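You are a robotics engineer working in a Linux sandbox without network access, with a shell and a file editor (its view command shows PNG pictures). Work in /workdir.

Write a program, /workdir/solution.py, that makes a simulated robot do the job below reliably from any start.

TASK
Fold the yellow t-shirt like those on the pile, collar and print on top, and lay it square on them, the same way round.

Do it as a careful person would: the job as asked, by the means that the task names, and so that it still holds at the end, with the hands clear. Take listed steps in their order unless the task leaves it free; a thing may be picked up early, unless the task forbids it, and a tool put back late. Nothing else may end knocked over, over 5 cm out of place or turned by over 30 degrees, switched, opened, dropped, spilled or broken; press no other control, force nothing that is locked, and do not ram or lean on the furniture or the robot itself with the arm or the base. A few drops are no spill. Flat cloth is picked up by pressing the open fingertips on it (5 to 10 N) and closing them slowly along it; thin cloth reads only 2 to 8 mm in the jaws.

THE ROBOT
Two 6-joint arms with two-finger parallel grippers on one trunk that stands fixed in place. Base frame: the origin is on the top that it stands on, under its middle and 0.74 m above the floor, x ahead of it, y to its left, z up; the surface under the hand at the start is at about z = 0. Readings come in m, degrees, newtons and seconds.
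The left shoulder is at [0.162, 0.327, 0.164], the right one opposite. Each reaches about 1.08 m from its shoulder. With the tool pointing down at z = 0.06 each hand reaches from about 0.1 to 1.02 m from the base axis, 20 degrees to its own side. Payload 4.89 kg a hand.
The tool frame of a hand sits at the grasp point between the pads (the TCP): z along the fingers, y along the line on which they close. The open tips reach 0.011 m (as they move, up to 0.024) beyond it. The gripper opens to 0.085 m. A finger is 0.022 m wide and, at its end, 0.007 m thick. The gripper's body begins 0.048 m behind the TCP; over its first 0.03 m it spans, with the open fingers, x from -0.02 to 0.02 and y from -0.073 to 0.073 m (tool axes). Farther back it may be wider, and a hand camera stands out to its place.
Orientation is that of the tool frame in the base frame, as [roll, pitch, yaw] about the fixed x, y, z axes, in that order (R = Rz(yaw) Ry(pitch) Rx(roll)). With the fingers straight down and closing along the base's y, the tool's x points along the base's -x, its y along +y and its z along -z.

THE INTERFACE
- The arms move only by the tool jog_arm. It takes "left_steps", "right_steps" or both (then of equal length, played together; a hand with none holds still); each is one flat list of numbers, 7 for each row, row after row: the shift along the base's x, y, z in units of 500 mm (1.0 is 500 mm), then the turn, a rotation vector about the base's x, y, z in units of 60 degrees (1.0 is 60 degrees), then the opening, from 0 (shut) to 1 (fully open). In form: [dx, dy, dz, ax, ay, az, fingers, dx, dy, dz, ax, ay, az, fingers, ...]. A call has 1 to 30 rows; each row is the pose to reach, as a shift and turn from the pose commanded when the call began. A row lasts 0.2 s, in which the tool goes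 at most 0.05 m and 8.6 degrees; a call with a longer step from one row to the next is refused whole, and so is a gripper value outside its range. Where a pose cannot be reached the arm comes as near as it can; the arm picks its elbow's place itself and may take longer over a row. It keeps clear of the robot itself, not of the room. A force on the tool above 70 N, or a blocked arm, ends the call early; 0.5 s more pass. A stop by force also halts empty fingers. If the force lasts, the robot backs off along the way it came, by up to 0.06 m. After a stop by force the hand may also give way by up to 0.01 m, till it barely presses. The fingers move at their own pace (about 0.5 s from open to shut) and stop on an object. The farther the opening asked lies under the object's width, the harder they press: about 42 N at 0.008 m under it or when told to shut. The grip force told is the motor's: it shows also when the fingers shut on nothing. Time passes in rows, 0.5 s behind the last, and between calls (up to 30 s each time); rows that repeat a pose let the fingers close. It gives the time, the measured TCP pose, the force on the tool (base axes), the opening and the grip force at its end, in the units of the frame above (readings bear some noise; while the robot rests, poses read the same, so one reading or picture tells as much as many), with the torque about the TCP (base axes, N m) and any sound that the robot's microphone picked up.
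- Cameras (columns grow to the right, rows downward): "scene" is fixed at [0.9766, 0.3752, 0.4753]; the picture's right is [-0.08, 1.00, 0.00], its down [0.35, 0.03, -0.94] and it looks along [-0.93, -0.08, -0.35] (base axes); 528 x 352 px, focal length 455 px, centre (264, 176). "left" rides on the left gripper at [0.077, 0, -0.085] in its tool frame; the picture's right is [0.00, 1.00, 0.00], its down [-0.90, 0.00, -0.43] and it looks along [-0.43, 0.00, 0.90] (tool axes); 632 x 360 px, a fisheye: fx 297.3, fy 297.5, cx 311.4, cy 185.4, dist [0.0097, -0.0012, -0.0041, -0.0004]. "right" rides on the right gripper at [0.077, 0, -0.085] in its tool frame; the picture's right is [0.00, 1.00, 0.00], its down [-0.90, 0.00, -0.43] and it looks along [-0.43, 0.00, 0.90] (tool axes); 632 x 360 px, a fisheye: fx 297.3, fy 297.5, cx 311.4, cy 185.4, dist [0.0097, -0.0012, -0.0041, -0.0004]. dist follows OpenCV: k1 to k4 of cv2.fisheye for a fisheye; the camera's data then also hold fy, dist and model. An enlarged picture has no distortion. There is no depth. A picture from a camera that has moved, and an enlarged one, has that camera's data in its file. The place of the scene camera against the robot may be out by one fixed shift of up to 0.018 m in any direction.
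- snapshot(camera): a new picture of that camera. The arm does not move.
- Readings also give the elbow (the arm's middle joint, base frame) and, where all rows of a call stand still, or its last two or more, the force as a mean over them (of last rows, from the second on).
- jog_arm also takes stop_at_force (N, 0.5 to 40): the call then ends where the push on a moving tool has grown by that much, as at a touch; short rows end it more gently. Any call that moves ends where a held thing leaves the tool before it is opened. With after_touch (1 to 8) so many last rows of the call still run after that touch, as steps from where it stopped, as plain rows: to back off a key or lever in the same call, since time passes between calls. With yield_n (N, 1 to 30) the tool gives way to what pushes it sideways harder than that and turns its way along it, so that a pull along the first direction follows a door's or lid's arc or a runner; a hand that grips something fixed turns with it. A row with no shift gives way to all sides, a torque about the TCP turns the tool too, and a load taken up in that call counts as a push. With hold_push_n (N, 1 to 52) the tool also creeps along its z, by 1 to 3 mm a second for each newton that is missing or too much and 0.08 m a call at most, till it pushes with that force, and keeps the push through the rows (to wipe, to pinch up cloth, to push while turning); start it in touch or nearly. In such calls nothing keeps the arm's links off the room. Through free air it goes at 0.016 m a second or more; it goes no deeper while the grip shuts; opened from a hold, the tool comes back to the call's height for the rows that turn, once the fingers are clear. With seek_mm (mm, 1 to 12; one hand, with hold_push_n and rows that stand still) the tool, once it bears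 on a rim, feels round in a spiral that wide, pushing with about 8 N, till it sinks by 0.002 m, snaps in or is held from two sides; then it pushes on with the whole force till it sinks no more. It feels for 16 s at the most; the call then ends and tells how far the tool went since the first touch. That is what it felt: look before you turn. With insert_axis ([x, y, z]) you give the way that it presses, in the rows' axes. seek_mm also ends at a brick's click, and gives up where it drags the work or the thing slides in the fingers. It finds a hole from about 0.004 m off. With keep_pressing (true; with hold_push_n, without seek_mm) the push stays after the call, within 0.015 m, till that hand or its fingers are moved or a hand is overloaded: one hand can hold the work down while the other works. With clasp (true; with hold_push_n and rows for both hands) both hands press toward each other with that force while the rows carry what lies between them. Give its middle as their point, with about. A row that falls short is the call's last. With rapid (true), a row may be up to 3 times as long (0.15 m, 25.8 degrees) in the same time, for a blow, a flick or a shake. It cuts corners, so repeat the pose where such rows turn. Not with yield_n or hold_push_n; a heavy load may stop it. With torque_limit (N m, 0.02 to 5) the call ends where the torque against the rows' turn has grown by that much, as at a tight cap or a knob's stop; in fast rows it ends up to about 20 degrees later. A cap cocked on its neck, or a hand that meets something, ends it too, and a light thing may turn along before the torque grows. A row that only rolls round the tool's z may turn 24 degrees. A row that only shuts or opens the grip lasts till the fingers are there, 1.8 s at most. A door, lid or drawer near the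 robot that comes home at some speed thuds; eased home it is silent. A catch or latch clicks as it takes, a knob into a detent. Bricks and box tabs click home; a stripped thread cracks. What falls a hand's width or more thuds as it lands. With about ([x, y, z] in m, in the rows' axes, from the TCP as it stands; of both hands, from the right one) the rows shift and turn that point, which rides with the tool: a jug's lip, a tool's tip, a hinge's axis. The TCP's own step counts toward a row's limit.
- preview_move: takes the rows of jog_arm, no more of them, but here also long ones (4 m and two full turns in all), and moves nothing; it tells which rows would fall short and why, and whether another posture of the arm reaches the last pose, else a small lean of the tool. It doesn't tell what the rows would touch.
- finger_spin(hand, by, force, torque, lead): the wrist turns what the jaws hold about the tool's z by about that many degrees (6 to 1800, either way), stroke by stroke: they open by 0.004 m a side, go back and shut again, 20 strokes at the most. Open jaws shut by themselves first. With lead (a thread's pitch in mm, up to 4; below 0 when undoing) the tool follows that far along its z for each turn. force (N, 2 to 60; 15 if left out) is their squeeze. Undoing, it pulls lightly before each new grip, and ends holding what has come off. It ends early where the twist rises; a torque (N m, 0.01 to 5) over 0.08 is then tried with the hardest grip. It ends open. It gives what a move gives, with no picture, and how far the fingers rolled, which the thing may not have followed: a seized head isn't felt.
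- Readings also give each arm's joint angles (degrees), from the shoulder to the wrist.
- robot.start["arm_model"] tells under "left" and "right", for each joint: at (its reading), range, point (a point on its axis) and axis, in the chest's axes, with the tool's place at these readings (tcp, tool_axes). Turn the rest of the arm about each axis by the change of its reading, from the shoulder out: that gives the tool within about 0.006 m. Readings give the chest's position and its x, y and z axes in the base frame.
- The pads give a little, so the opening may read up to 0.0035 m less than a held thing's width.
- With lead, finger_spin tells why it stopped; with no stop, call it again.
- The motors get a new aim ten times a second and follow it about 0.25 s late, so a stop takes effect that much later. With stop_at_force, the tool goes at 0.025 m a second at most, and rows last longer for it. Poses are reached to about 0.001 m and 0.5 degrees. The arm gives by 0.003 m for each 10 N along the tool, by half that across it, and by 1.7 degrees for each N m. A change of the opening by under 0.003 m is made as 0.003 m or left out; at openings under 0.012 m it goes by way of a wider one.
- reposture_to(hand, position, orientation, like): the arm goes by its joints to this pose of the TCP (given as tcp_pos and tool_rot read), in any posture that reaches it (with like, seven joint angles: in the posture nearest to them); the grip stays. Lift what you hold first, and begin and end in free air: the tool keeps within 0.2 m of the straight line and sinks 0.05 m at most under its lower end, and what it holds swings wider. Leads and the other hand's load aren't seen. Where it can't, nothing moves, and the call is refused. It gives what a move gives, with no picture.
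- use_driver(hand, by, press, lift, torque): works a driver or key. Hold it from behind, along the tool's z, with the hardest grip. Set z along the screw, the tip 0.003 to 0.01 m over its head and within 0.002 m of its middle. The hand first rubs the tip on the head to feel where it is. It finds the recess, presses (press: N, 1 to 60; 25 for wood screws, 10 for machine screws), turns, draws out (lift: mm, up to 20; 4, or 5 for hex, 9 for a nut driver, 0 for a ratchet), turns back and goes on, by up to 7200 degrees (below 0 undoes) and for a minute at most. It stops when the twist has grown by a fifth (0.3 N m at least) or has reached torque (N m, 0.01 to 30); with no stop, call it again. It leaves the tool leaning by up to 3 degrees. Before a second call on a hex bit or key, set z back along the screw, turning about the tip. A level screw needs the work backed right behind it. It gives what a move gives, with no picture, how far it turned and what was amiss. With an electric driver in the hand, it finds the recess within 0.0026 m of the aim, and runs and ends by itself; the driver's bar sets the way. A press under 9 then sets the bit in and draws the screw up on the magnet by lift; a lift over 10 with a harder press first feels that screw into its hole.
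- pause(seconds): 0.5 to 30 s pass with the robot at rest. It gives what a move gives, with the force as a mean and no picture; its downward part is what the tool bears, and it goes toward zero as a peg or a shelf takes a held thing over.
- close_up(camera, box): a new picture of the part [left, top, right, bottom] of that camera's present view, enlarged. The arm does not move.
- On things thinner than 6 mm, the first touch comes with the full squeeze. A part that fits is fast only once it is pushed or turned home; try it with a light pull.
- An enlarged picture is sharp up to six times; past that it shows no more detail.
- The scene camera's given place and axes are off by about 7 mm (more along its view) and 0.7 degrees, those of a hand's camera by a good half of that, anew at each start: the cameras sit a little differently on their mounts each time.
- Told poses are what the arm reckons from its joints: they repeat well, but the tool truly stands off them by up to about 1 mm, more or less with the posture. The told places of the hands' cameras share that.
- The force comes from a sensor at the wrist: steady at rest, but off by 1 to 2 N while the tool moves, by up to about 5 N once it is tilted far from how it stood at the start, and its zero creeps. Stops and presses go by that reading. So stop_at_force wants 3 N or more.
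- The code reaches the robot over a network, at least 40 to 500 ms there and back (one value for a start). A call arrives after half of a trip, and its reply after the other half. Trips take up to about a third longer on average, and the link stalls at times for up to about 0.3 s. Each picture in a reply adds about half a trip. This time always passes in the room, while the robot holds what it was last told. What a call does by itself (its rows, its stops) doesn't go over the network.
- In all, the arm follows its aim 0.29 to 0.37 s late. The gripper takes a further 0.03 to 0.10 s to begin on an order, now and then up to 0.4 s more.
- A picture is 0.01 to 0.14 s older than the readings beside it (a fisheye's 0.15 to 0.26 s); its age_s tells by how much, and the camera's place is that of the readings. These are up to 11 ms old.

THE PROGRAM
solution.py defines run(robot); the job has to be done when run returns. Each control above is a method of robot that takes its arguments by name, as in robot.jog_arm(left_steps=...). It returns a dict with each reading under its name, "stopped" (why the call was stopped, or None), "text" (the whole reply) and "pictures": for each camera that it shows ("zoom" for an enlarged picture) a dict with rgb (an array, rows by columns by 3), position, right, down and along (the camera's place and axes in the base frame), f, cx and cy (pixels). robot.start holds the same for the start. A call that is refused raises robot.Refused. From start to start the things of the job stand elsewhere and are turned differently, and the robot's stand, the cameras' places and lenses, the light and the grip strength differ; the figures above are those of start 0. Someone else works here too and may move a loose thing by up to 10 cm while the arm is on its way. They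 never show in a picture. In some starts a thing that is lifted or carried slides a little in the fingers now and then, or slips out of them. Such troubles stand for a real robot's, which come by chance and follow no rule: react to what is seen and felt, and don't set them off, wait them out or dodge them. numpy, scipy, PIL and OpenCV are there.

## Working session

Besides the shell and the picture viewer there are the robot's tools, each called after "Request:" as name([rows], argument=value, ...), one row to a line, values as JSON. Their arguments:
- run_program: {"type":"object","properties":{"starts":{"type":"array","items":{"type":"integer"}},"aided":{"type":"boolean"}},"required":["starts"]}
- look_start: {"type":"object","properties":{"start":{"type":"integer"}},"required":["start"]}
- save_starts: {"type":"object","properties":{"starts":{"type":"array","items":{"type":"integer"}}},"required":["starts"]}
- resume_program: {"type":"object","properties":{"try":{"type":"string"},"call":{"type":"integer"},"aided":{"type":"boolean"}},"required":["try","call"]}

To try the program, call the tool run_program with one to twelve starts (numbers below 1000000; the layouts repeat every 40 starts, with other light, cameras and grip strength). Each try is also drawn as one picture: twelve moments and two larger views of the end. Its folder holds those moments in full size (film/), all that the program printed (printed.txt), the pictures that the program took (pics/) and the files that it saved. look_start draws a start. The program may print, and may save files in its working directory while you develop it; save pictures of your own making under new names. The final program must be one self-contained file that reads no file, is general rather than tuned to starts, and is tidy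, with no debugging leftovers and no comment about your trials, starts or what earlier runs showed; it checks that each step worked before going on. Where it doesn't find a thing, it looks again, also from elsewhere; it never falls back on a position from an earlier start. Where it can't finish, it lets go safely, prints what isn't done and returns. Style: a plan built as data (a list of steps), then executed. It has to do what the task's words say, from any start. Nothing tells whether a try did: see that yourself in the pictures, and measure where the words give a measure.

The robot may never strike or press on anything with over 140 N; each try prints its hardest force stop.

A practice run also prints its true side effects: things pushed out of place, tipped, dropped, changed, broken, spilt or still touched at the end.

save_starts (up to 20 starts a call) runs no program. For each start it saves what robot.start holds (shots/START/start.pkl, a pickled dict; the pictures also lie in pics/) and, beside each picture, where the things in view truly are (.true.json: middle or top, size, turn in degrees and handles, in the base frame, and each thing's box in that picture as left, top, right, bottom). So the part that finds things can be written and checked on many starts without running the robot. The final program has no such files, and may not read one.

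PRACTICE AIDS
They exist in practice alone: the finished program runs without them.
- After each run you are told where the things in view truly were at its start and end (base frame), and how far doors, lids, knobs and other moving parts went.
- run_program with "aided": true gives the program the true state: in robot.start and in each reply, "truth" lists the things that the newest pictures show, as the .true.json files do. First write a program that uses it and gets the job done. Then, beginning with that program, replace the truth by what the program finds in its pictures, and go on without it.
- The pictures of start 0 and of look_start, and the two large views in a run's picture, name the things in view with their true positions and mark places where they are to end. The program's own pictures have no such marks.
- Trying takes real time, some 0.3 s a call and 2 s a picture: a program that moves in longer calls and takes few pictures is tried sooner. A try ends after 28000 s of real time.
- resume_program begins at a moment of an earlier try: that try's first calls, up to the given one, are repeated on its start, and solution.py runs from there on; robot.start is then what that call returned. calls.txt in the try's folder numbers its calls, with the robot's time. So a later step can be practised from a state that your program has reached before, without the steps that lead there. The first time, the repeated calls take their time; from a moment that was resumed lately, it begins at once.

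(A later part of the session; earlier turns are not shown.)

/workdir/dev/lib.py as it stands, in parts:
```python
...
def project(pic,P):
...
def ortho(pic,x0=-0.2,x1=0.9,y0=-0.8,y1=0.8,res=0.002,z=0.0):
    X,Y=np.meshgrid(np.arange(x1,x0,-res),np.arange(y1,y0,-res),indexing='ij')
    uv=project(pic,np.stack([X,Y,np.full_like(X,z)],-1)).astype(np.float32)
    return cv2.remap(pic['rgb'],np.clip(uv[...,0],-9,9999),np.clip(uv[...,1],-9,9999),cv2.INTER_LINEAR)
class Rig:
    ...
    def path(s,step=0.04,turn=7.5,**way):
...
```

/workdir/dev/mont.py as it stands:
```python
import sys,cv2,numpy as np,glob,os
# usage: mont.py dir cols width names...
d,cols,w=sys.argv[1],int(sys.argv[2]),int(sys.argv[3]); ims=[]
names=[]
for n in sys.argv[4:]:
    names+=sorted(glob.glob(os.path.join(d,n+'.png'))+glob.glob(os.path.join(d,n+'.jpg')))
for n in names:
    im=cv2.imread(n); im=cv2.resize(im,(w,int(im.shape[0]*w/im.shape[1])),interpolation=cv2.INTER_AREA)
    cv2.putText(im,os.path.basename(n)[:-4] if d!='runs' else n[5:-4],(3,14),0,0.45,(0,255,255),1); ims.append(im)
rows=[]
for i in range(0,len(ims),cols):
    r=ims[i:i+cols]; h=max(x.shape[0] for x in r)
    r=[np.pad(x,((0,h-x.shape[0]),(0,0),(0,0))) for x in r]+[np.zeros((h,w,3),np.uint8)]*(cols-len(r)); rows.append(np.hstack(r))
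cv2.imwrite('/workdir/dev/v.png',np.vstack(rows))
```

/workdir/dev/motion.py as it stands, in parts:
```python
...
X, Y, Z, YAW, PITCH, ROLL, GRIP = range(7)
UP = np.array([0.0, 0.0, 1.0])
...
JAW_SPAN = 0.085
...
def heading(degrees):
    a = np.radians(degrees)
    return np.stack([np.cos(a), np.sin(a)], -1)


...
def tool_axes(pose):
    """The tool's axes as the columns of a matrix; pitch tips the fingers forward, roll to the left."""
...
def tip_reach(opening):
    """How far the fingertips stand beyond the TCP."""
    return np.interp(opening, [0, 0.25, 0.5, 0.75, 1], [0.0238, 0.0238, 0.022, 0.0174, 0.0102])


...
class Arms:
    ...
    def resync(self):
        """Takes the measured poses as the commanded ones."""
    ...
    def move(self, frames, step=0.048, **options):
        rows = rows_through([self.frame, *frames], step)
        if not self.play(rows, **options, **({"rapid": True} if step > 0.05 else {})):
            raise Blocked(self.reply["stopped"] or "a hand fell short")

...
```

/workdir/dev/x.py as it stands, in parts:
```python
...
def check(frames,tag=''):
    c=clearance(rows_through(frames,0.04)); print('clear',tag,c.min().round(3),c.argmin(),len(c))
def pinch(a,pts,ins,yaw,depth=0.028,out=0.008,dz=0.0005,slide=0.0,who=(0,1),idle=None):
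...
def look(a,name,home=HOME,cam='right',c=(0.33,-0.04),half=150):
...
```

```bash
cd /workdir; ls; ls dev; cat dev/motion.py; cat dev/x.py; cat solution.py
```

```text
dev
pics
runs
shots
solution.py
start0
__pycache__
kin.py
lib.py
mont.py
motion.py
sheet0.png
sheet0.py
sheet1.png
sheet2.png
sheet3.png
t1.py
t2.py
v.png
v2.png
x.py
import numpy as np
from scipy.spatial.transform import Rotation

# ---------------------------------------------------------------- arms
# A hand's pose is [x, y, z, yaw, pitch, roll, opening]; a "frame" stacks the left and the right pose.
HANDS = ("left", "right")
SIDE = np.array([1.0, -1.0])
X, Y, Z, YAW, PITCH, ROLL, GRIP = range(7)
UP = np.array([0.0, 0.0, 1.0])
BASES = np.array([[0.06, 0.42, 0.164], [0.06, -0.42, 0.164]])
JAW_SPAN = 0.085
# Capsules: base, shoulder, upper arm, elbow, forearm, two wrist links, hand, knuckles, camera, fingers.
LINK_RADIUS = np.array([0.07, 0.06, 0.06, 0.065, 0.04, 0.04, 0.04, 0.04, 0.028, 0.025, 0.018])
MAST = np.array([[[0.0, 0.0, 0.0], [-0.03, 0.0, 0.0]], [[0.0, 0.0, 0.09], [-0.05, 0.0, 1.0]]])
MAST_RADIUS = np.array([0.05, 0.035])
SELF_PAIRS = np.array([(i, j) for i in range(6, 11) for j in range(3)]).T
KEEP_CLEAR = 0.028


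def dot(a, b):
    return np.sum(a * b, -1)


def norm(v):
    return np.sqrt(dot(v, v))


def unit(v):
    return v / np.maximum(norm(v), 1e-9)[..., None]


def heading(degrees):
    a = np.radians(degrees)
    return np.stack([np.cos(a), np.sin(a)], -1)


def bearing(v):
    return np.degrees(np.arctan2(v[..., 1], v[..., 0]))


def wrap(degrees, period=360.0):
    return (degrees + period / 2) % period - period / 2


def across(v):
    """The vector turned a quarter turn to its left."""
    return np.stack([-v[..., 1], v[..., 0]], -1)


def tool_axes(pose):
    """The tool's axes as the columns of a matrix; pitch tips the fingers forward, roll to the left."""
    cy, cp, cr = np.moveaxis(np.cos(np.radians(pose[..., YAW:GRIP])), -1, 0)
    sy, sp, sr = np.moveaxis(np.sin(np.radians(pose[..., YAW:GRIP])), -1, 0)
    ahead, left = np.stack([cy, sy, 0 * cy], -1), np.stack([-sy, cy, 0 * cy], -1)
    y = cr[..., None] * left + sr[..., None] * UP
    down = sr[..., None] * left - cr[..., None] * UP
    z = cp[..., None] * down + sp[..., None] * ahead
    return np.stack([np.cross(y, z), y, z], -1)


def tip_reach(opening):
    """How far the fingertips stand beyond the TCP."""
    return np.interp(opening, [0, 0.25, 0.5, 0.75, 1], [0.0238, 0.0238, 0.022, 0.0174, 0.0102])


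def segment_gap(a0, a1, b0, b1):
    u, v, w = a1 - a0, b1 - b0, a0 - b0
    uu, uv, vv, uw, vw = dot(u, u), dot(u, v), dot(v, v), dot(u, w), dot(v, w)
    s = np.clip((uv * vw - vv * uw) / np.maximum(uu * vv - uv * uv, 1e-12), 0, 1)
    t = np.clip((uv * s + vw) / vv, 0, 1)
    s = np.clip((uv * t - uw) / uu, 0, 1)
    return norm(w + s[..., None] * u - t[..., None] * v)


def arm_links(frames):
    """Both arms' capsules (starts, ends) and how far they stay inside their joint limits (as metres)."""
    axes, tcp, side = tool_axes(frames), frames[..., :3], SIDE[:, None]
    x, y, z = axes[..., 0], axes[..., 1], axes[..., 2]
    wrist = tcp - 0.242 * z
    radius = norm((wrist - BASES)[..., :2])
    azimuth = bearing(wrist - BASES) + SIDE * np.degrees(np.arcsin(np.minimum(0.134 / radius, 1)))
    out = np.concatenate([heading(azimuth), 0 * radius[..., None]], -1)
    inward = side * np.cross(out, UP)
    link = unit(side * np.cross(inward, z))
    fore_end = wrist - 0.1 * link - 0.127 * inward
    r, h = dot(fore_end - BASES, out), fore_end[..., 2] - BASES[:, 2]
    span = np.hypot(r, h)
    bend = np.arccos(np.clip((span ** 2 - 0.425 ** 2 - 0.392 ** 2) / (2 * 0.425 * 0.392), -1, 1))
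    lean = np.arctan2(r, h) - np.arctan2(0.392 * np.sin(bend), 0.425 + 0.392 * np.cos(bend))
    elbow = BASES + 0.425 * (np.sin(lean)[..., None] * out + np.cos(lean)[..., None] * UP)
    twist = np.degrees(np.arctan2(dot(y, link), -dot(x, link)))
    twist = azimuth - frames[..., YAW] + wrap(twist - azimuth + frames[..., YAW])
    base, half = BASES + 0 * tcp, 0.025 + 0.025 * frames[..., GRIP:]
    knuckle, camera = tcp - 0.06 * z, tcp - 0.095 * z + 0.075 * x
    links = [(base - 0.164 * UP, base), (base, base + 0.158 * inward),
             (base + 0.138 * inward, elbow + 0.138 * inward), (elbow + 0.027 * inward, elbow + 0.147 * inward),
             (elbow, fore_end), (fore_end - 0.02 * inward, fore_end + 0.12 * inward),
             (wrist - 0.11 * link, wrist + 0.01 * link), (wrist - 0.02 * z, tcp - 0.09 * z),
             (knuckle - half * y, knuckle + half * y), (camera - 0.01 * y, camera + 0.01 * y),
             (tcp - 0.05 * z, tcp + 0.012 * z)]
    slack = np.min([0.805 - span, span - 0.15, radius - 0.15, (168 - abs(twist)) / 500,
                    (np.degrees(lean) + 49) / 500, (0.9 - abs(dot(inward, z))) / 5], 0)
    return np.stack([a for a, _ in links], -2), np.stack([b for _, b in links], -2), slack.min(-1)


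def clearance(frames):
    """The smallest margin of each frame against limits, mast, the arms themselves and each other."""
    a, b, slack = arm_links(frames)
    i, j = SELF_PAIRS
    own = segment_gap(a[..., i, :], b[..., i, :], a[..., j, :], b[..., j, :]) - LINK_RADIUS[i] - LINK_RADIUS[j]
    mast = segment_gap(a[..., 2:, None, :], b[..., 2:, None, :], *MAST) - LINK_RADIUS[2:, None] - MAST_RADIUS
    other = segment_gap(a[..., 0, :, None, :], b[..., 0, :, None, :], a[..., 1, None, :, :], b[..., 1, None, :, :])
    other = other - LINK_RADIUS[:, None] - LINK_RADIUS
    gaps = np.min([own.min((-1, -2)), mast.min((-1, -2, -3)), other.min((-1, -2))], 0)
    return np.minimum(gaps - KEEP_CLEAR, slack)


def rows_through(frames, step, turn=None):
    """Frames in straight steps no longer than step (m) and turn (degrees), without the first."""
    turn = turn or step * 165
    rows = []
    for a, b in zip(frames[:-1], frames[1:]):
        d = b - a
        n = int(np.ceil(max(norm(d[:, :3]).max() / step, norm(d[:, YAW:GRIP]).max() / turn, 1) - 1e-6))
        rows += [a + d * (k + 1) / n for k in range(n)]
    return np.array(rows)


class Blocked(Exception):
    """A motion did not get where it was meant to."""


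class Arms:
    def __init__(self, robot):
        self.robot = robot
        self.reply = robot.start
        self.frame = np.zeros((2, 7))
        self.frame[:, GRIP] = [0.0 if self.read(h, "grip_force") > 5 else min(self.read(h, "gripper_width") / JAW_SPAN, 1)
                               for h in (0, 1)]
        self.resync()

    def read(self, hand, name):
        return np.array(self.reply[f"{HANDS[hand]}_{name}"], float)

    def resync(self):
        """Takes the measured poses as the commanded ones."""
        for h in (0, 1):
            axes = Rotation.from_euler("xyz", self.read(h, "tool_rot"), degrees=True).as_matrix()
            y = axes[:, 1]
            yaw = bearing(y) - 90
            ahead = np.append(heading(yaw), 0)
            near = bearing(self.read(h, "tcp_pos") - BASES[h]) + 15 * SIDE[h]
            near = self.frame[h, YAW] if self.frame[h, :3].any() else near
            pitch = np.degrees(np.arcsin(np.clip(axes[:, 2] @ ahead, -1, 1)))
            self.frame[h, :GRIP] = [*self.read(h, "tcp_pos"), near + wrap(yaw - near), pitch, np.degrees(np.arcsin(y[2]))]

    def steps(self, rows):
        shift = (rows[..., :3] - self.frame[:, :3]) / 0.5
        turn = tool_axes(rows) @ np.swapaxes(tool_axes(self.frame), -1, -2)
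        turn = Rotation.from_matrix(turn.reshape(-1, 3, 3)).as_rotvec(degrees=True).reshape(shift.shape) / 60
        flat = np.concatenate([shift, turn, np.clip(rows[..., GRIP:], 0, 1)], -1)
        return {f"{name}_steps": flat[:, h].ravel().round(5).tolist() for h, name in enumerate(HANDS)}

    def play(self, rows, **options):
        """Plays rows; True if the hands got to the last one."""
        rows = np.asarray(rows)
        while len(rows):
            turned = abs(rows[:30, :, YAW] - self.frame[:, YAW]).max(-1) > 150
            n = turned.argmax() if turned.any() else 30
            part, rows = rows[:n], rows[n:]
            self.reply = self.robot.jog_arm(**self.steps(part), **options)
            self.frame = part[-1].copy()
            self.trace()
            off = max(norm(self.read(h, "tcp_pos") - self.frame[h, :3]) for h in (0, 1))
            if self.reply["stopped"] or "out of reach" in self.reply["text"] or off > 0.025:
                self.resync()
                return False
        return True

    def move(self, frames, step=0.048, **options):
        rows = rows_through([self.frame, *frames], step)
        if not self.play(rows, **options, **({"rapid": True} if step > 0.05 else {})):
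            raise Blocked(self.reply["stopped"] or "a hand fell short")

    def trace(self):
        import time
        self.t0 = getattr(self, 't0', time.time()); r = self.reply
        print(f"  [{time.time()-self.t0:.0f}s t={r['time_s']}]", *[f"{h[0]}:{np.round(r[h+'_tcp_pos'],3).tolist()} F{r[h+'_wrist_force']} w{r[h+'_gripper_width']} g{r[h+'_grip_force']}" for h in HANDS], (r['stopped'] or '')[:90], *[l for l in r['text'].split('\n') if 'reach' in l or 'sound' in l or 'hear' in l], flush=True)
import sys; sys.path.insert(0,'/workdir/dev')
from motion import *
import lib, cv2, pickle
HOME=np.array([[0.42,0.25,0.52,0,-20,0,1],[0.42,-0.2,0.52,0,-20,0,1.]])
def fr(pts,z,yaw,g,pitch=0,roll=0):
    f=np.zeros((2,7)); f[:,:2]=pts; f[:,Z]=z; f[:,YAW]=yaw; f[:,GRIP]=g; f[:,PITCH]=pitch; f[:,ROLL]=roll; return f
def check(frames,tag=''):
    c=clearance(rows_through(frames,0.04)); print('clear',tag,c.min().round(3),c.argmin(),len(c))
def pinch(a,pts,ins,yaw,depth=0.028,out=0.008,dz=0.0005,slide=0.0,who=(0,1),idle=None):
    # pts on the edge; inner finger lands depth inside it
    pts=np.array(pts,float); ins=np.array(ins,float); w=depth+out; g0=w/JAW_SPAN
    def at(g,z=None):
        inner=depth-slide*(1-g/g0)
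        f=fr(pts+ins*(inner-g*JAW_SPAN/2),tip_reach(g)+dz if z is None else z,yaw,g)
        for h in (0,1):
            if h not in who: f[h]=idle[h]
        return f
    check([a.frame,at(g0,0.14),at(g0)],'pinch')
    a.move([at(g0,0.14),at(g0,0.06)],0.09); a.resync()
    a.move([at(g0,0.035),at(g0)]+[at(g) for g in np.linspace(g0,0,6)[1:]]+[at(0)])
def let_go(a,outs,w=0.03,dz=0.003,who=(0,1),keep=0.5):
    f0=a.frame.copy(); fs=[]
    for g,z,k in [(0,dz,0),(w/JAW_SPAN/2,dz,0.5),(w/JAW_SPAN,dz,1),(w/JAW_SPAN,dz+0.004,1.3),(w/JAW_SPAN,dz+0.02,1.6),(w/JAW_SPAN,dz+0.06,1.6),(w/JAW_SPAN,dz+0.11,1.6)]:
        f=f0.copy()
        for h in who: f[h,:2]+=np.array(outs[h])*w*keep*k; f[h,Z]=tip_reach(g)+z; f[h,GRIP]=g
        fs.append(f)
    a.move(fs)
def look(a,name,home=HOME,cam='right',c=(0.33,-0.04),half=150):
    a.move([home],0.1); a.resync()
    r=a.robot.snapshot(camera=cam); p=r['pictures'][cam]; u=lib.project(p,[*c,0])
    r=a.robot.close_up(camera=cam,box=[int(v) for v in (max(u[0]-half,0),max(u[1]-half,0),min(u[0]+half,632),min(u[1]+half,360))]); p=r['pictures']['zoom']
    pickle.dump(p,open(name+'.pkl','wb'))
    im=lib.ortho(p,0.05,0.6,-0.35,0.35,0.001,0.004).copy()
    for x in np.arange(0.1,0.6,0.1):
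        for y in np.arange(-0.3,0.35,0.1): cv2.circle(im,(int((0.35-y)*1000),int((0.6-x)*1000)),2,(255,255,255) if abs(y)>0.01 else (255,0,0),-1)
    cv2.imwrite(name+'.png',im[...,::-1])
    for t in r.get('truth',[]):
        if 'own_corners' in t: print(name,t['own_corners'],t['lies_open'],'neck',t['neck'],'top',t['top_z'])
    return p
def fold_over(a,dirs,r,land=0.006,high=0.75,loss=0.008,step=0.025,who=(0,1)):
    # r: distance of each pinch from the fold line
    f0=a.frame.copy(); fs=[]; r=np.array(r)
    for t in np.radians([20,45,70,90,110,135,160,180]):
        f=f0.copy()
        for h in who:
            f[h,:2]+=np.array(dirs[h])*(r[h]-loss/2)*(1-np.cos(t)); f[h,Z]=0.0238+high*r[h]*np.sin(t)+land*t/np.pi
        fs.append(f)
    check([f0]+fs,'fold'); a.move(fs,step)
import sys,os; sys.path.insert(0,'/workdir/dev')
from x import *
def run(robot):
    a=Arms(robot); H=np.array([[0.42,0.35,0.52,0,-20,0,1],[0.42,-0.04,0.52,0,-20,0,1.]])
    d=0.022
    pinch(a,[[0.197,0.185],[0.162,-0.105]],[[1,0],[1,0]],[-90,90],depth=d,out=0.007)
    fold_over(a,[[1,0],[1,0]],[0.359-0.088-0.197-d,0.371-0.088-0.162-d]); let_go(a,[[1,0],[1,0]],dz=0.006)
    look(a,'a',home=H)
    pinch(a,[[0.518,0.18],[0.556,-0.095]],[[-1,0],[-1,0]],[-90,90],depth=d,out=0.004)
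    fold_over(a,[[-1,0],[-1,0]],[0.518-0.359-0.088-d,0.556-0.371-0.088-d]); let_go(a,[[-1,0],[-1,0]],dz=0.006)
    look(a,'b',home=H)
```

View /workdir/runs/012_start400/a.png

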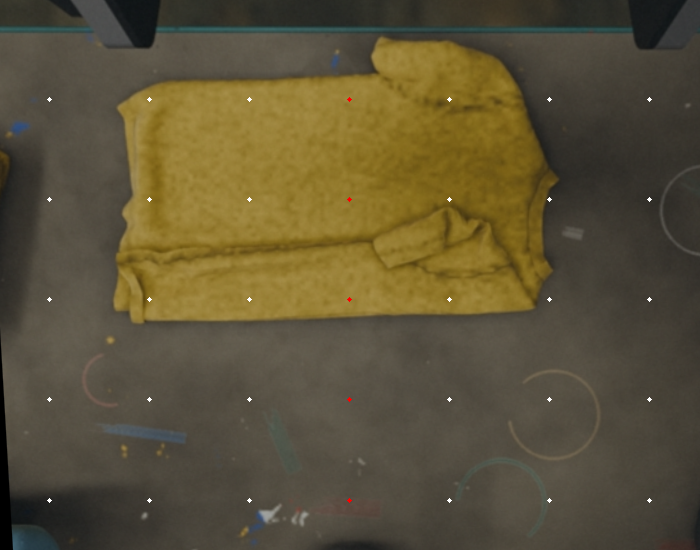

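View /workdir/runs/012_start400/b.png

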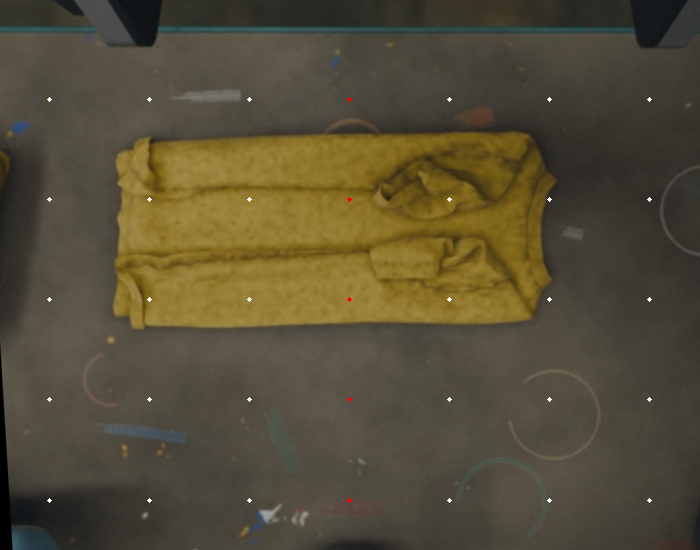

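```bash
cd /workdir; cat runs/012_start400/printed.txt | cut -c1-260 | tail -22; cat shots/0/pics/000_scene.true.json | head -80; cat dev/lib.py
```

```text
clear pinch 0.023 16 17
  [0s t=128.5] l:[0.204, 0.185, 0.06] F[0.2, -0.1, 0.1] w0.029 g0.0 r:[0.169, -0.105, 0.061] F[0.4, -0.1, 1.1] w0.0287 g0.0 
  [11s t=131.1] l:[0.219, 0.184, 0.026] F[-1.7, 0.8, 7.6] w0.0024 g38.1 r:[0.184, -0.104, 0.027] F[-4.9, -0.2, 16.8] w0.0021 g37.4 
clear fold 0.038 0 8
  [32s t=135.3] l:[0.316, 0.184, 0.03] F[-0.6, -0.5, 1.5] w0.0024 g37.7 r:[0.374, -0.105, 0.03] F[-1.8, 0.6, 4.4] w0.0021 g38.0 
  [45s t=138.0] l:[0.34, 0.185, 0.139] F[-0.2, -0.1, -0.2] w0.0301 g0.1 r:[0.398, -0.105, 0.138] F[0.1, -0.1, -0.5] w0.0301 g0.0 
  [49s t=140.3] l:[0.42, 0.35, 0.52] F[0.4, 0.1, -1.2] w0.0851 g0.0 r:[0.42, -0.04, 0.519] F[-1.3, 0.6, -0.7] w0.0851 g0.1 
a [[0.333, 0.226, 0.021], [0.483, 0.217, 0.002], [0.535, -0.083, 0.001], [0.363, -0.076, 0.011]] 0.68 neck [0.37, -0.19, 0.002] top 0.031
clear pinch 0.048 0 17
  [54s t=144.0] l:[0.509, 0.18, 0.06] F[0.8, -0.3, 0.7] w0.0259 g0.1 r:[0.547, -0.095, 0.061] F[-0.4, -0.3, 0.6] w0.0262 g0.1 
  [68s t=146.7] l:[0.498, 0.18, 0.026] F[2.0, 0.0, 6.7] w0.001 g37.9 r:[0.536, -0.095, 0.028] F[2.0, -1.2, 9.7] w0.0018 g37.8 
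clear fold 0.111 5 8
  [91s t=150.1] l:[0.406, 0.181, 0.03] F[1.2, 0.0, 2.4] w0.001 g37.7 r:[0.392, -0.095, 0.03] F[0.9, 0.0, 2.8] w0.0018 g37.7 
  [106s t=152.7] l:[0.382, 0.181, 0.138] F[0.1, -0.4, -0.1] w0.0304 g0.1 r:[0.368, -0.095, 0.139] F[0.2, -0.1, -0.5] w0.0297 g0.0 
  [109s t=154.9] l:[0.42, 0.35, 0.518] F[0.6, 0.7, -1.0] w0.0847 g0.0 r:[0.42, -0.04, 0.519] F[-1.2, 0.8, -1.0] w0.0851 g0.1 
b [[0.327, 0.228, 0.02], [0.429, 0.213, 0.019], [0.411, -0.072, 0.029], [0.342, -0.07, 0.013]] 0.53 neck [0.364, -0.189, 0.002] top 0.042
{"time_s": 0.0, "things": [{"name": "yellow painting t-shirt", "centre": [0.287, 0.199, 0.026], "corners": [[0.166, 0.26, 0.007], [0.284, 0.085, 0.008], [0.404, 0.196, 0.005], [0.325, 0.292, 0.031]], "top_z": 0.073, "own_corners": [[0.268, 0.201, 0.001], [0.316, 0.155, 0.001], [0.347, 0.127, 0.005], [0.203, 0.252, 0.001]], "lies_open": 0.24, "neck": [0.319, 0.089, 0.001], "box": [119, 245, 260, 334]}, {"name": "folded yellow t-shirt", "centre": [0.354, 0.438, 0.031], "size": [0.189, 0.229, 0.021], "yaw": 78.0, "tilt": 0, "foot_top_z": [0.021, 0.042], "box": [275, 268, 404, 352]}, {"name": "folded yellow t-shirt", "centre": [0.358, 0.449, 0.01], "size": [0.189, 0.229, 0.021], "yaw": 75.0, "tilt": 0, "foot_top_z": [-0.002, 0.022], "box": [275, 299, 408, 352]}]}import numpy as np, cv2, time, pickle
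from scipy.spatial.transform import Rotation as Rot, Slerp
HANDS=('left','right')
DOWN=Rot.from_matrix(np.diag([-1.,1,-1]))
def tool(yaw=0,pitch=0,roll=0):
    # pitch>0: fingers point forward (+x before yaw)
    return Rot.from_euler('z',yaw,degrees=True)*Rot.from_euler('y',-pitch,degrees=True)*Rot.from_euler('x',roll,degrees=True)*DOWN
def project(pic,P):
    d=np.asarray(P,float)-pic['position']
    x,y,z=d@pic['right'],d@pic['down'],d@pic['along']
    if pic.get('model')=='fisheye':
        r=np.hypot(x,y)+1e-9; th=np.arctan2(r,z); k=pic['dist']; t2=th*th
        s=th*(1+t2*(k[0]+t2*(k[1]+t2*(k[2]+t2*k[3]))))/r
        s=np.where(th<1.3,s,1e6)
    else: s=np.where(z>1e-3,1/np.maximum(z,1e-3),1e6)
    return np.stack([pic['cx']+pic['f']*x*s,pic['cy']+pic.get('fy',pic['f'])*y*s],-1)
def ortho(pic,x0=-0.2,x1=0.9,y0=-0.8,y1=0.8,res=0.002,z=0.0):
    X,Y=np.meshgrid(np.arange(x1,x0,-res),np.arange(y1,y0,-res),indexing='ij')
    uv=project(pic,np.stack([X,Y,np.full_like(X,z)],-1)).astype(np.float32)
    return cv2.remap(pic['rgb'],np.clip(uv[...,0],-9,9999),np.clip(uv[...,1],-9,9999),cv2.INTER_LINEAR)
class Rig:
    def __init__(s,robot):
        s.robot=robot; s.r=robot.start; s.t0=time.time(); s.n=0
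        s.grip={h:(1.0 if s.r[h+'_gripper_width']>0.08 else 0.0 if s.r[h+'_grip_force']>5 else s.r[h+'_gripper_width']/0.085) for h in HANDS}
    def pos(s,h): return np.array(s.r[h+'_tcp_pos'])
    def rot(s,h): return Rot.from_euler('xyz',s.r[h+'_tool_rot'],degrees=True)
    def log(s,tag=''):
        r=s.r
        print(f"[{time.time()-s.t0:.0f}s t={r['time_s']}] {tag}",*[f"{h[0]}:{r[h+'_tcp_pos']} F{r[h+'_wrist_force']} w{r[h+'_gripper_width']} g{r[h+'_grip_force']}" for h in HANDS],(r['stopped'] or '')[:70],*[l for l in r['text'].split('\n') if 'reach' in l or 'sound' in l or 'hear' in l],flush=True)
    def play(s,paths,**kw):
        # paths: hand -> list of (pos,rot,grip) rows (absolute)
        n=max(len(p) for p in paths.values())
        for a in range(0,n,30):
            args={}
            for h,p in paths.items():
                p=p+[p[-1]]*(n-len(p)); P0,R0=s.pos(h),s.rot(h); flat=[]
                for P,R,g in p[a:a+30]:
                    flat+=list((P-P0)/0.5)+list(np.degrees((R*R0.inv()).as_rotvec())/60)+[g]
                    s.grip[h]=g
                args[h+'_steps']=[float(v) for v in flat]
            s.r=s.robot.jog_arm(**args,**kw)
            if s.r['stopped']: break
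        return s.r
    def path(s,step=0.04,turn=7.5,**way):
        # way: hand -> list of (pos|None,rot|None,grip|None); segments are played together
        cur={h:(s.pos(h),s.rot(h),s.grip[h]) for h in way}; out={h:[] for h in way}
        for i in range(max(len(w) for w in way.values())):
            nxt={};n=1
            for h,w in way.items():
                t=tuple(w[min(i,len(w)-1)])+(None,None)
                P=cur[h][0] if t[0] is None else np.array(t[0],float); R=cur[h][1] if t[1] is None else t[1]; g=cur[h][2] if t[2] is None else t[2]
                nxt[h]=(P,R,g)
                n=max(n,int(np.ceil(np.linalg.norm(P-cur[h][0])/step-1e-6)),int(np.ceil(np.degrees((R*cur[h][1].inv()).magnitude())/turn-1e-6)))
            for h in way:
                (P0,R0,g0),(P,R,g)=cur[h],nxt[h]; rv=(R*R0.inv()).as_rotvec()
                for k in range(1,n+1): out[h].append((P0+(P-P0)*k/n,Rot.from_rotvec(rv*k/n)*R0,g0+(g-g0)*k/n))
            cur=nxt
        return out
    def go(s,step=0.04,turn=7.5,opts={},tag='go',**way):
        s.play(s.path(step,turn,**way),**opts); s.log(tag); return s.r
    def snap(s,cam,name=None,box=None):
        r=s.robot.close_up(camera=cam,box=[int(b) for b in box]) if box is not None else s.robot.snapshot(camera=cam)
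        p=r['pictures']['zoom' if box is not None else cam]
        if name: pickle.dump(p,open(name+'.pkl','wb')); cv2.imwrite(name+'.png',p['rgb'][...,::-1])
        for t in r.get('truth',[]):
            if 'own_corners' in t: print('   ',name,t['own_corners'],t['lies_open'],'neck',t['neck'],'top',t['top_z'])
        return p

    def pinch(s,force=7,z=0.012,wide=0.6,above=0.09,**at):
        # at: hand -> (x,y,rot)
        s.go(**{h:[([a[0],a[1],above],a[2],wide)] for h,a in at.items()},tag='above')
        s.go(**{h:[([a[0],a[1],0.035],)] for h,a in at.items()},tag='low')
        for h,a in at.items():
            s.go(**{h:[([a[0],a[1],0.0],)]},opts=dict(stop_at_force=4),tag='touch')
        s.play({h:[(s.pos(h),s.rot(h),g) for g in list(np.linspace(wide,0,8))+[0,0]] for h in at},hold_push_n=force); s.log('shut')
def look_at(target,eye,yaw=None):
    # tool pose whose camera at eye looks at target, level
    d=np.array(target,float)-eye; d/=np.linalg.norm(d)
    yaw=np.degrees(np.arctan2(d[1],d[0])) if yaw is None else yaw
    el=np.degrees(np.arctan2(d@[np.cos(np.radians(yaw)),np.sin(np.radians(yaw)),0],-d[2]))
    R=tool(yaw,el-25.5)
    return np.array(eye)-R.apply([0.077,0,-0.085]),R
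def reach(g): return float(np.interp(g,[0,0.25,0.5,0.75,1],[0.0238,0.0238,0.022,0.0174,0.0102]))
def qpinch(s,wide=0.4,dz=0.0,above=0.08,n=4,**at):
    s.go(step=0.05,**{h:[([a[0],a[1],above],a[2],wide),([a[0],a[1],0.045],),([a[0],a[1],reach(wide)+dz+0.004],),([a[0],a[1],reach(wide)+dz],),(None,)] for h,a in at.items()},tag='down')
    s.play({h:[(np.array([a[0]+0.0003*(i%2),a[1],reach(g)+dz]),a[2],g) for i,g in enumerate(list(np.linspace(wide,0,n+1))[1:]+[0])] for h,a in at.items()}); s.log('shut')
RES=0.002; X1,Y1=0.9,0.8
def to_xy(ij): ij=np.asarray(ij,float); return np.stack([X1-ij[...,0]*RES,Y1-ij[...,1]*RES],-1)
def to_ij(xy): xy=np.asarray(xy,float); return np.stack([(X1-xy[...,0])/RES,(Y1-xy[...,1])/RES],-1)
def mask0(pic,region,name=None):
    im=ortho(pic,z=0.005); a=cv2.GaussianBlur(im.astype(np.float32),(0,0),0.8)
    ok=region&(a.min(-1)>15); t=np.median(a[ok],0); a=a/t*100
    y=(a[...,1]*0.6+a[...,0]*0.4-a[...,2])/(a[...,1]*0.6+a[...,0]*0.4+15)
    m=((y>0.15)&region&(a[...,0]>a[...,1]*0.8)).astype(np.uint8)
    m=cv2.morphologyEx(m,cv2.MORPH_OPEN,np.ones((3,3),np.uint8))
    n,lab,st,_=cv2.connectedComponentsWithStats(m); m=lab==1+np.argmax(st[1:,4])
    return im,m
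def region0():
    X,Y=np.meshgrid(np.arange(0.9,-0.2,-RES),np.arange(0.8,-0.8,-RES),indexing='ij')
    return (X>0.03)&(X<0.56)&(Y>-0.49)&(Y<0.31)
def shake(g,hands,kind):
    if not kind: return
    d={1:[0,0,-0.10],2:[0.09,0,0]}[kind]; d=np.array(d,float)
    seq=[1,0,1,0,1,0,0] if kind==1 else [0.5,-0.5,0.5,-0.5,0.5,-0.5,0,0]
    g.play({h:[(g.pos(h)+d*k,g.rot(h),g.grip[h]) for k in seq] for h in hands},rapid=True); g.log('shake')
```

```bash
cd /workdir; cat >> dev/x.py <<'E'
def one(a,h,poses,step=0.03,idle=None):
    fs=[]
    for p in poses:
        f=a.frame.copy(); f[h]=p
        if idle is not None: f[1-h]=idle
        fs.append(f)
    check([a.frame]+fs); a.move(fs,step)
def tip_pose(tip,yaw,roll,g):
    p=np.array([0,0,0,yaw,0,roll,g],float); p[:3]=np.array(tip)-tool_axes(p)[:,2]*tip_reach(g); return p
def release(a,h,out,w=0.025):
    p=a.frame[h].copy(); z=tool_axes(p)[:,2]; tip=p[:3]+z*tip_reach(0); o=np.append(out,0); g=w/JAW_SPAN
    one(a,h,[tip_pose(tip+d,p[YAW],p[ROLL],gg) for d,gg in [(o*0.003+UP*0.002,g/2),(o*0.006+UP*0.004,g),(o*0.012+UP*0.006,g),(o*0.03+UP*0.02,g),(o*0.04+UP*0.06,g),(o*0.04+UP*0.12,g)]],0.048)
def look2(a,name,home,cam,c,half=150):
    a.move([home],0.1); a.resync()
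    r=a.robot.snapshot(camera=cam); p=r['pictures'][cam]; u=lib.project(p,[*c,0])
    r=a.robot.close_up(camera=cam,box=[int(v) for v in (max(u[0]-half,0),max(u[1]-half,0),min(u[0]+half,632),min(u[1]+half,360))]); p=r['pictures']['zoom']
    pickle.dump(p,open(name+'.pkl','wb'))
    im=lib.ortho(p,c[0]-0.25,c[0]+0.25,c[1]-0.25,c[1]+0.25,0.001,0.05).copy()
    cv2.imwrite(name+'.png',im[...,::-1])
    for t in r.get('truth',[]): print(name,t)
E
cat > solution.py <<'E'
import sys,os; sys.path.insert(0,'/workdir/dev')
from x import *
def run(robot):
    a=Arms(robot); H=np.array([[0.42,0.35,0.52,0,-20,0,1],[0.42,-0.04,0.52,0,-20,0,1.]])
    idle=np.array([[0.42,0.35,0.52,0,-20,0,1],[0.35,-0.5,0.4,0,0,0,1.]])
    d=0.025
    pinch(a,[[0.367,0.228],[0,0]],[[0,-1],[0,0]],[0,0],depth=d,out=0.007,who=(0,),idle=idle)
    r=0.228-d-0.018; ps=[]
    for t in np.radians([20,45,70,90,110,135,160,180]):
        ps.append(tip_pose([0.367,0.228-d-(r-0.004)*(1-np.cos(t)),0.8*r*np.sin(t)+0.025*t/np.pi],0,30*max(t/np.pi*2-1,0),0))
    one(a,0,ps); release(a,0,[0,-1])
    look(a,'a',home=H)
    pinch(a,[[0.369,0.022],[0,0]],[[0,-1],[0,0]],[0,0],depth=0.03,out=0.01,who=(0,),idle=idle)
    L=0.195; ps=[]
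    for t in np.radians([20,45,70,90]): ps.append(tip_pose([0.369,-0.008-L*(1-np.cos(t)),L*np.sin(t)],0,0,0))
    ps.append(tip_pose([0.369,-0.008-L,0.30],0,0,0)); one(a,0,ps)
    robot.snapshot(camera='scene')
    c=heading(168); e=np.array([0.354,0.438])+c*0.11
    one(a,0,[tip_pose([0.36,0.2,0.30],40,15,0),tip_pose([*e,0.30],78,30,0),tip_pose([*e,0.30],78,30,0)],0.04)
    robot.snapshot(camera='scene')
    ps=[tip_pose([*e,0.045+L],78,30,0)]
    for t in np.radians([15,30,45,60,75,90]): ps.append(tip_pose([*(e-c*L*np.sin(t)),0.05+L*np.cos(t)*0.9],78,30+15*t/np.pi*2,0))
    one(a,0,ps,0.025); robot.snapshot(camera='scene'); release(a,0,-c)
    H[0,1]=0.44; H[1,1]=-0.2
    look2(a,'b',H,'left',[0.354,0.438])
E
```

```text
(no output)
```

Request:
resume_program(try="runs/012_start400", call=70, aided=true)

```text
start 400: the program ran to its end; ended at 199 s after 19 calls; force stops 0; side effects: none; picture: runs/013_start400/film.png
truly, at the start (base frame, m): yellow painting t-shirt middle [0.287, 0.199, 0.026], its own corners (two of the hem, then the upper outer ends) [[0.268, 0.201, 0.001], [0.316, 0.155, 0.001], [0.347, 0.127, 0.005], [0.203, 0.252, 0.001]], the middle of its top edge [0.319, 0.089, 0.001], 24% lying open; folded yellow t-shirt middle [0.354, 0.438, 0.031], turned 78.0 degrees; folded yellow t-shirt middle [0.358, 0.449, 0.01], turned 75.0 degrees
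truly, at the end (base frame, m): yellow painting t-shirt middle [0.354, 0.443, 0.06], its own corners (two of the hem, then the upper outer ends) [[0.235, 0.442, 0.057], [0.272, 0.539, 0.061], [0.359, 0.457, 0.043], [0.361, 0.412, 0.052]], the middle of its top edge [0.272, 0.467, 0.046], 25% lying open
clear pinch 0.039 11 15
  [0s t=158.5] l:[0.367, 0.219, 0.061] F[0.0, 0.0, 0.5] w0.0325 g0.0 r:[0.349, -0.5, 0.4] F[0.8, 0.4, 0.4] w0.0851 g0.0 
  [9s t=161.1] l:[0.368, 0.204, 0.027] F[0.7, 2.8, 9.4] w0.0 g19.5 r:[0.35, -0.5, 0.4] F[0.1, 0.2, 0.4] w0.0851 g0.0 
clear  0.039 15 16
  [17s t=166.6] l:[0.368, -0.171, 0.045] F[0.4, 0.6, 2.6] w0.0 g19.1 r:[0.35, -0.5, 0.4] F[0.0, 0.5, 0.4] w0.0851 g0.1 
clear  0.02 5 8
  [19s t=169.0] l:[0.367, -0.21, 0.165] F[0.3, 0.1, 2.3] w0.0248 g0.1 r:[0.35, -0.5, 0.4] F[-0.4, 0.5, 0.1] w0.0851 g0.1 
  [21s t=171.4] l:[0.419, 0.35, 0.519] F[1.2, 0.5, -0.4] w0.0851 g0.0 r:[0.42, -0.04, 0.52] F[-0.7, 0.7, -0.5] w0.0851 g0.0 
a [[0.329, 0.229, 0.019], [0.432, 0.214, 0.019], [0.411, -0.072, 0.029], [0.342, -0.069, 0.013]] 0.53 neck [0.364, -0.188, 0.002] top 0.043
clear pinch 0.039 12 16
  [25s t=175.0] l:[0.37, 0.012, 0.062] F[-0.3, 0.6, 0.8] w0.0403 g0.1 r:[0.35, -0.5, 0.401] F[0.2, 0.0, -0.3] w0.0851 g0.0 
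  [38s t=177.6] l:[0.37, -0.007, 0.026] F[0.6, 2.5, 8.4] w0.0035 g30.6 r:[0.35, -0.5, 0.4] F[0.1, 0.3, 0.1] w0.0851 g0.1 
clear  0.039 0 13
  [82s t=181.8] l:[0.368, -0.203, 0.322] F[0.1, -0.3, -0.6] w0.0035 g30.2 r:[0.35, -0.5, 0.4] F[0.0, 0.0, 0.0] w0.0851 g0.0 
clear  0.039 0 19
  [150s t=187.2] l:[0.257, 0.458, 0.319] F[1.7, 0.9, -0.9] w0.0032 g28.8 r:[0.35, -0.5, 0.4] F[0.2, 0.3, 0.1] w0.0851 g0.1 
clear  0.039 0 14
  [216s t=192.3] l:[0.454, 0.417, 0.066] F[1.6, 1.3, 1.5] w0.0032 g29.2 r:[0.35, -0.5, 0.4] F[0.2, 0.3, -0.1] w0.0851 g0.1 
clear  0.039 0 8
  [231s t=195.3] l:[0.493, 0.408, 0.186] F[1.9, 1.4, -0.8] w0.0255 g0.1 r:[0.35, -0.5, 0.4] F[0.0, 0.2, -0.1] w0.0851 g0.0 
  [233s t=197.5] l:[0.419, 0.44, 0.519] F[1.1, 0.3, -0.5] w0.0851 g0.0 r:[0.42, -0.2, 0.519] F[-1.4, 0.2, -0.7] w0.0851 g0.0 
b {'name': 'yellow painting t-shirt', 'centre': [0.354, 0.443, 0.06], 'corners': [[0.231, 0.382, 0.047], [0.421, 0.359, 0.043], [0.447, 0.496, 0.052], [0.274, 0.546, 0.054]], 'top_z': 0.094, 'own_corners': [[0.235, 0.442, 0.057], [0.272, 0.539, 0.061], [0.359, 0.457, 0.043], [0.361, 0.412, 0.052]], 'lies_open': 0.25, 'neck': [0.272, 0.467, 0.046]}
```

```bash
cd /workdir; ls runs/013_start400 runs/013_start400/pics | head -40; python3 dev/mont.py runs/013_start400 3 600 a.png b.png 'pics/*scene.png'
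```

```text
runs/013_start400:
a.pkl
a.png
b.pkl
b.png
calls.txt
film
film.png
pics
printed.txt
solution.py

runs/013_start400/pics:
097_zoom.json
097_zoom.png
105_right.json
105_right.png
106_zoom.json
106_zoom.png
111_scene.json
111_scene.png
113_scene.json
113_scene.png
115_scene.json
115_scene.png
118_left.json
118_left.png
119_zoom.json
119_zoom.pngTraceback (most recent call last):
  File "/workdir/dev/mont.py", line 14, in <module>
    cv2.imwrite('/workdir/dev/v.png',np.vstack(rows))
                                     ~~~~~~~~~^^^^^^
    return _nx.concatenate(arrs, 0, dtype=dtype, casting=casting)
           ~~~~~~~~~~~~~~~^^^^^^^^^^^^^^^^^^^^^^^^^^^^^^^^^^^^^^^
ValueError: need at least one array to concatenate
```

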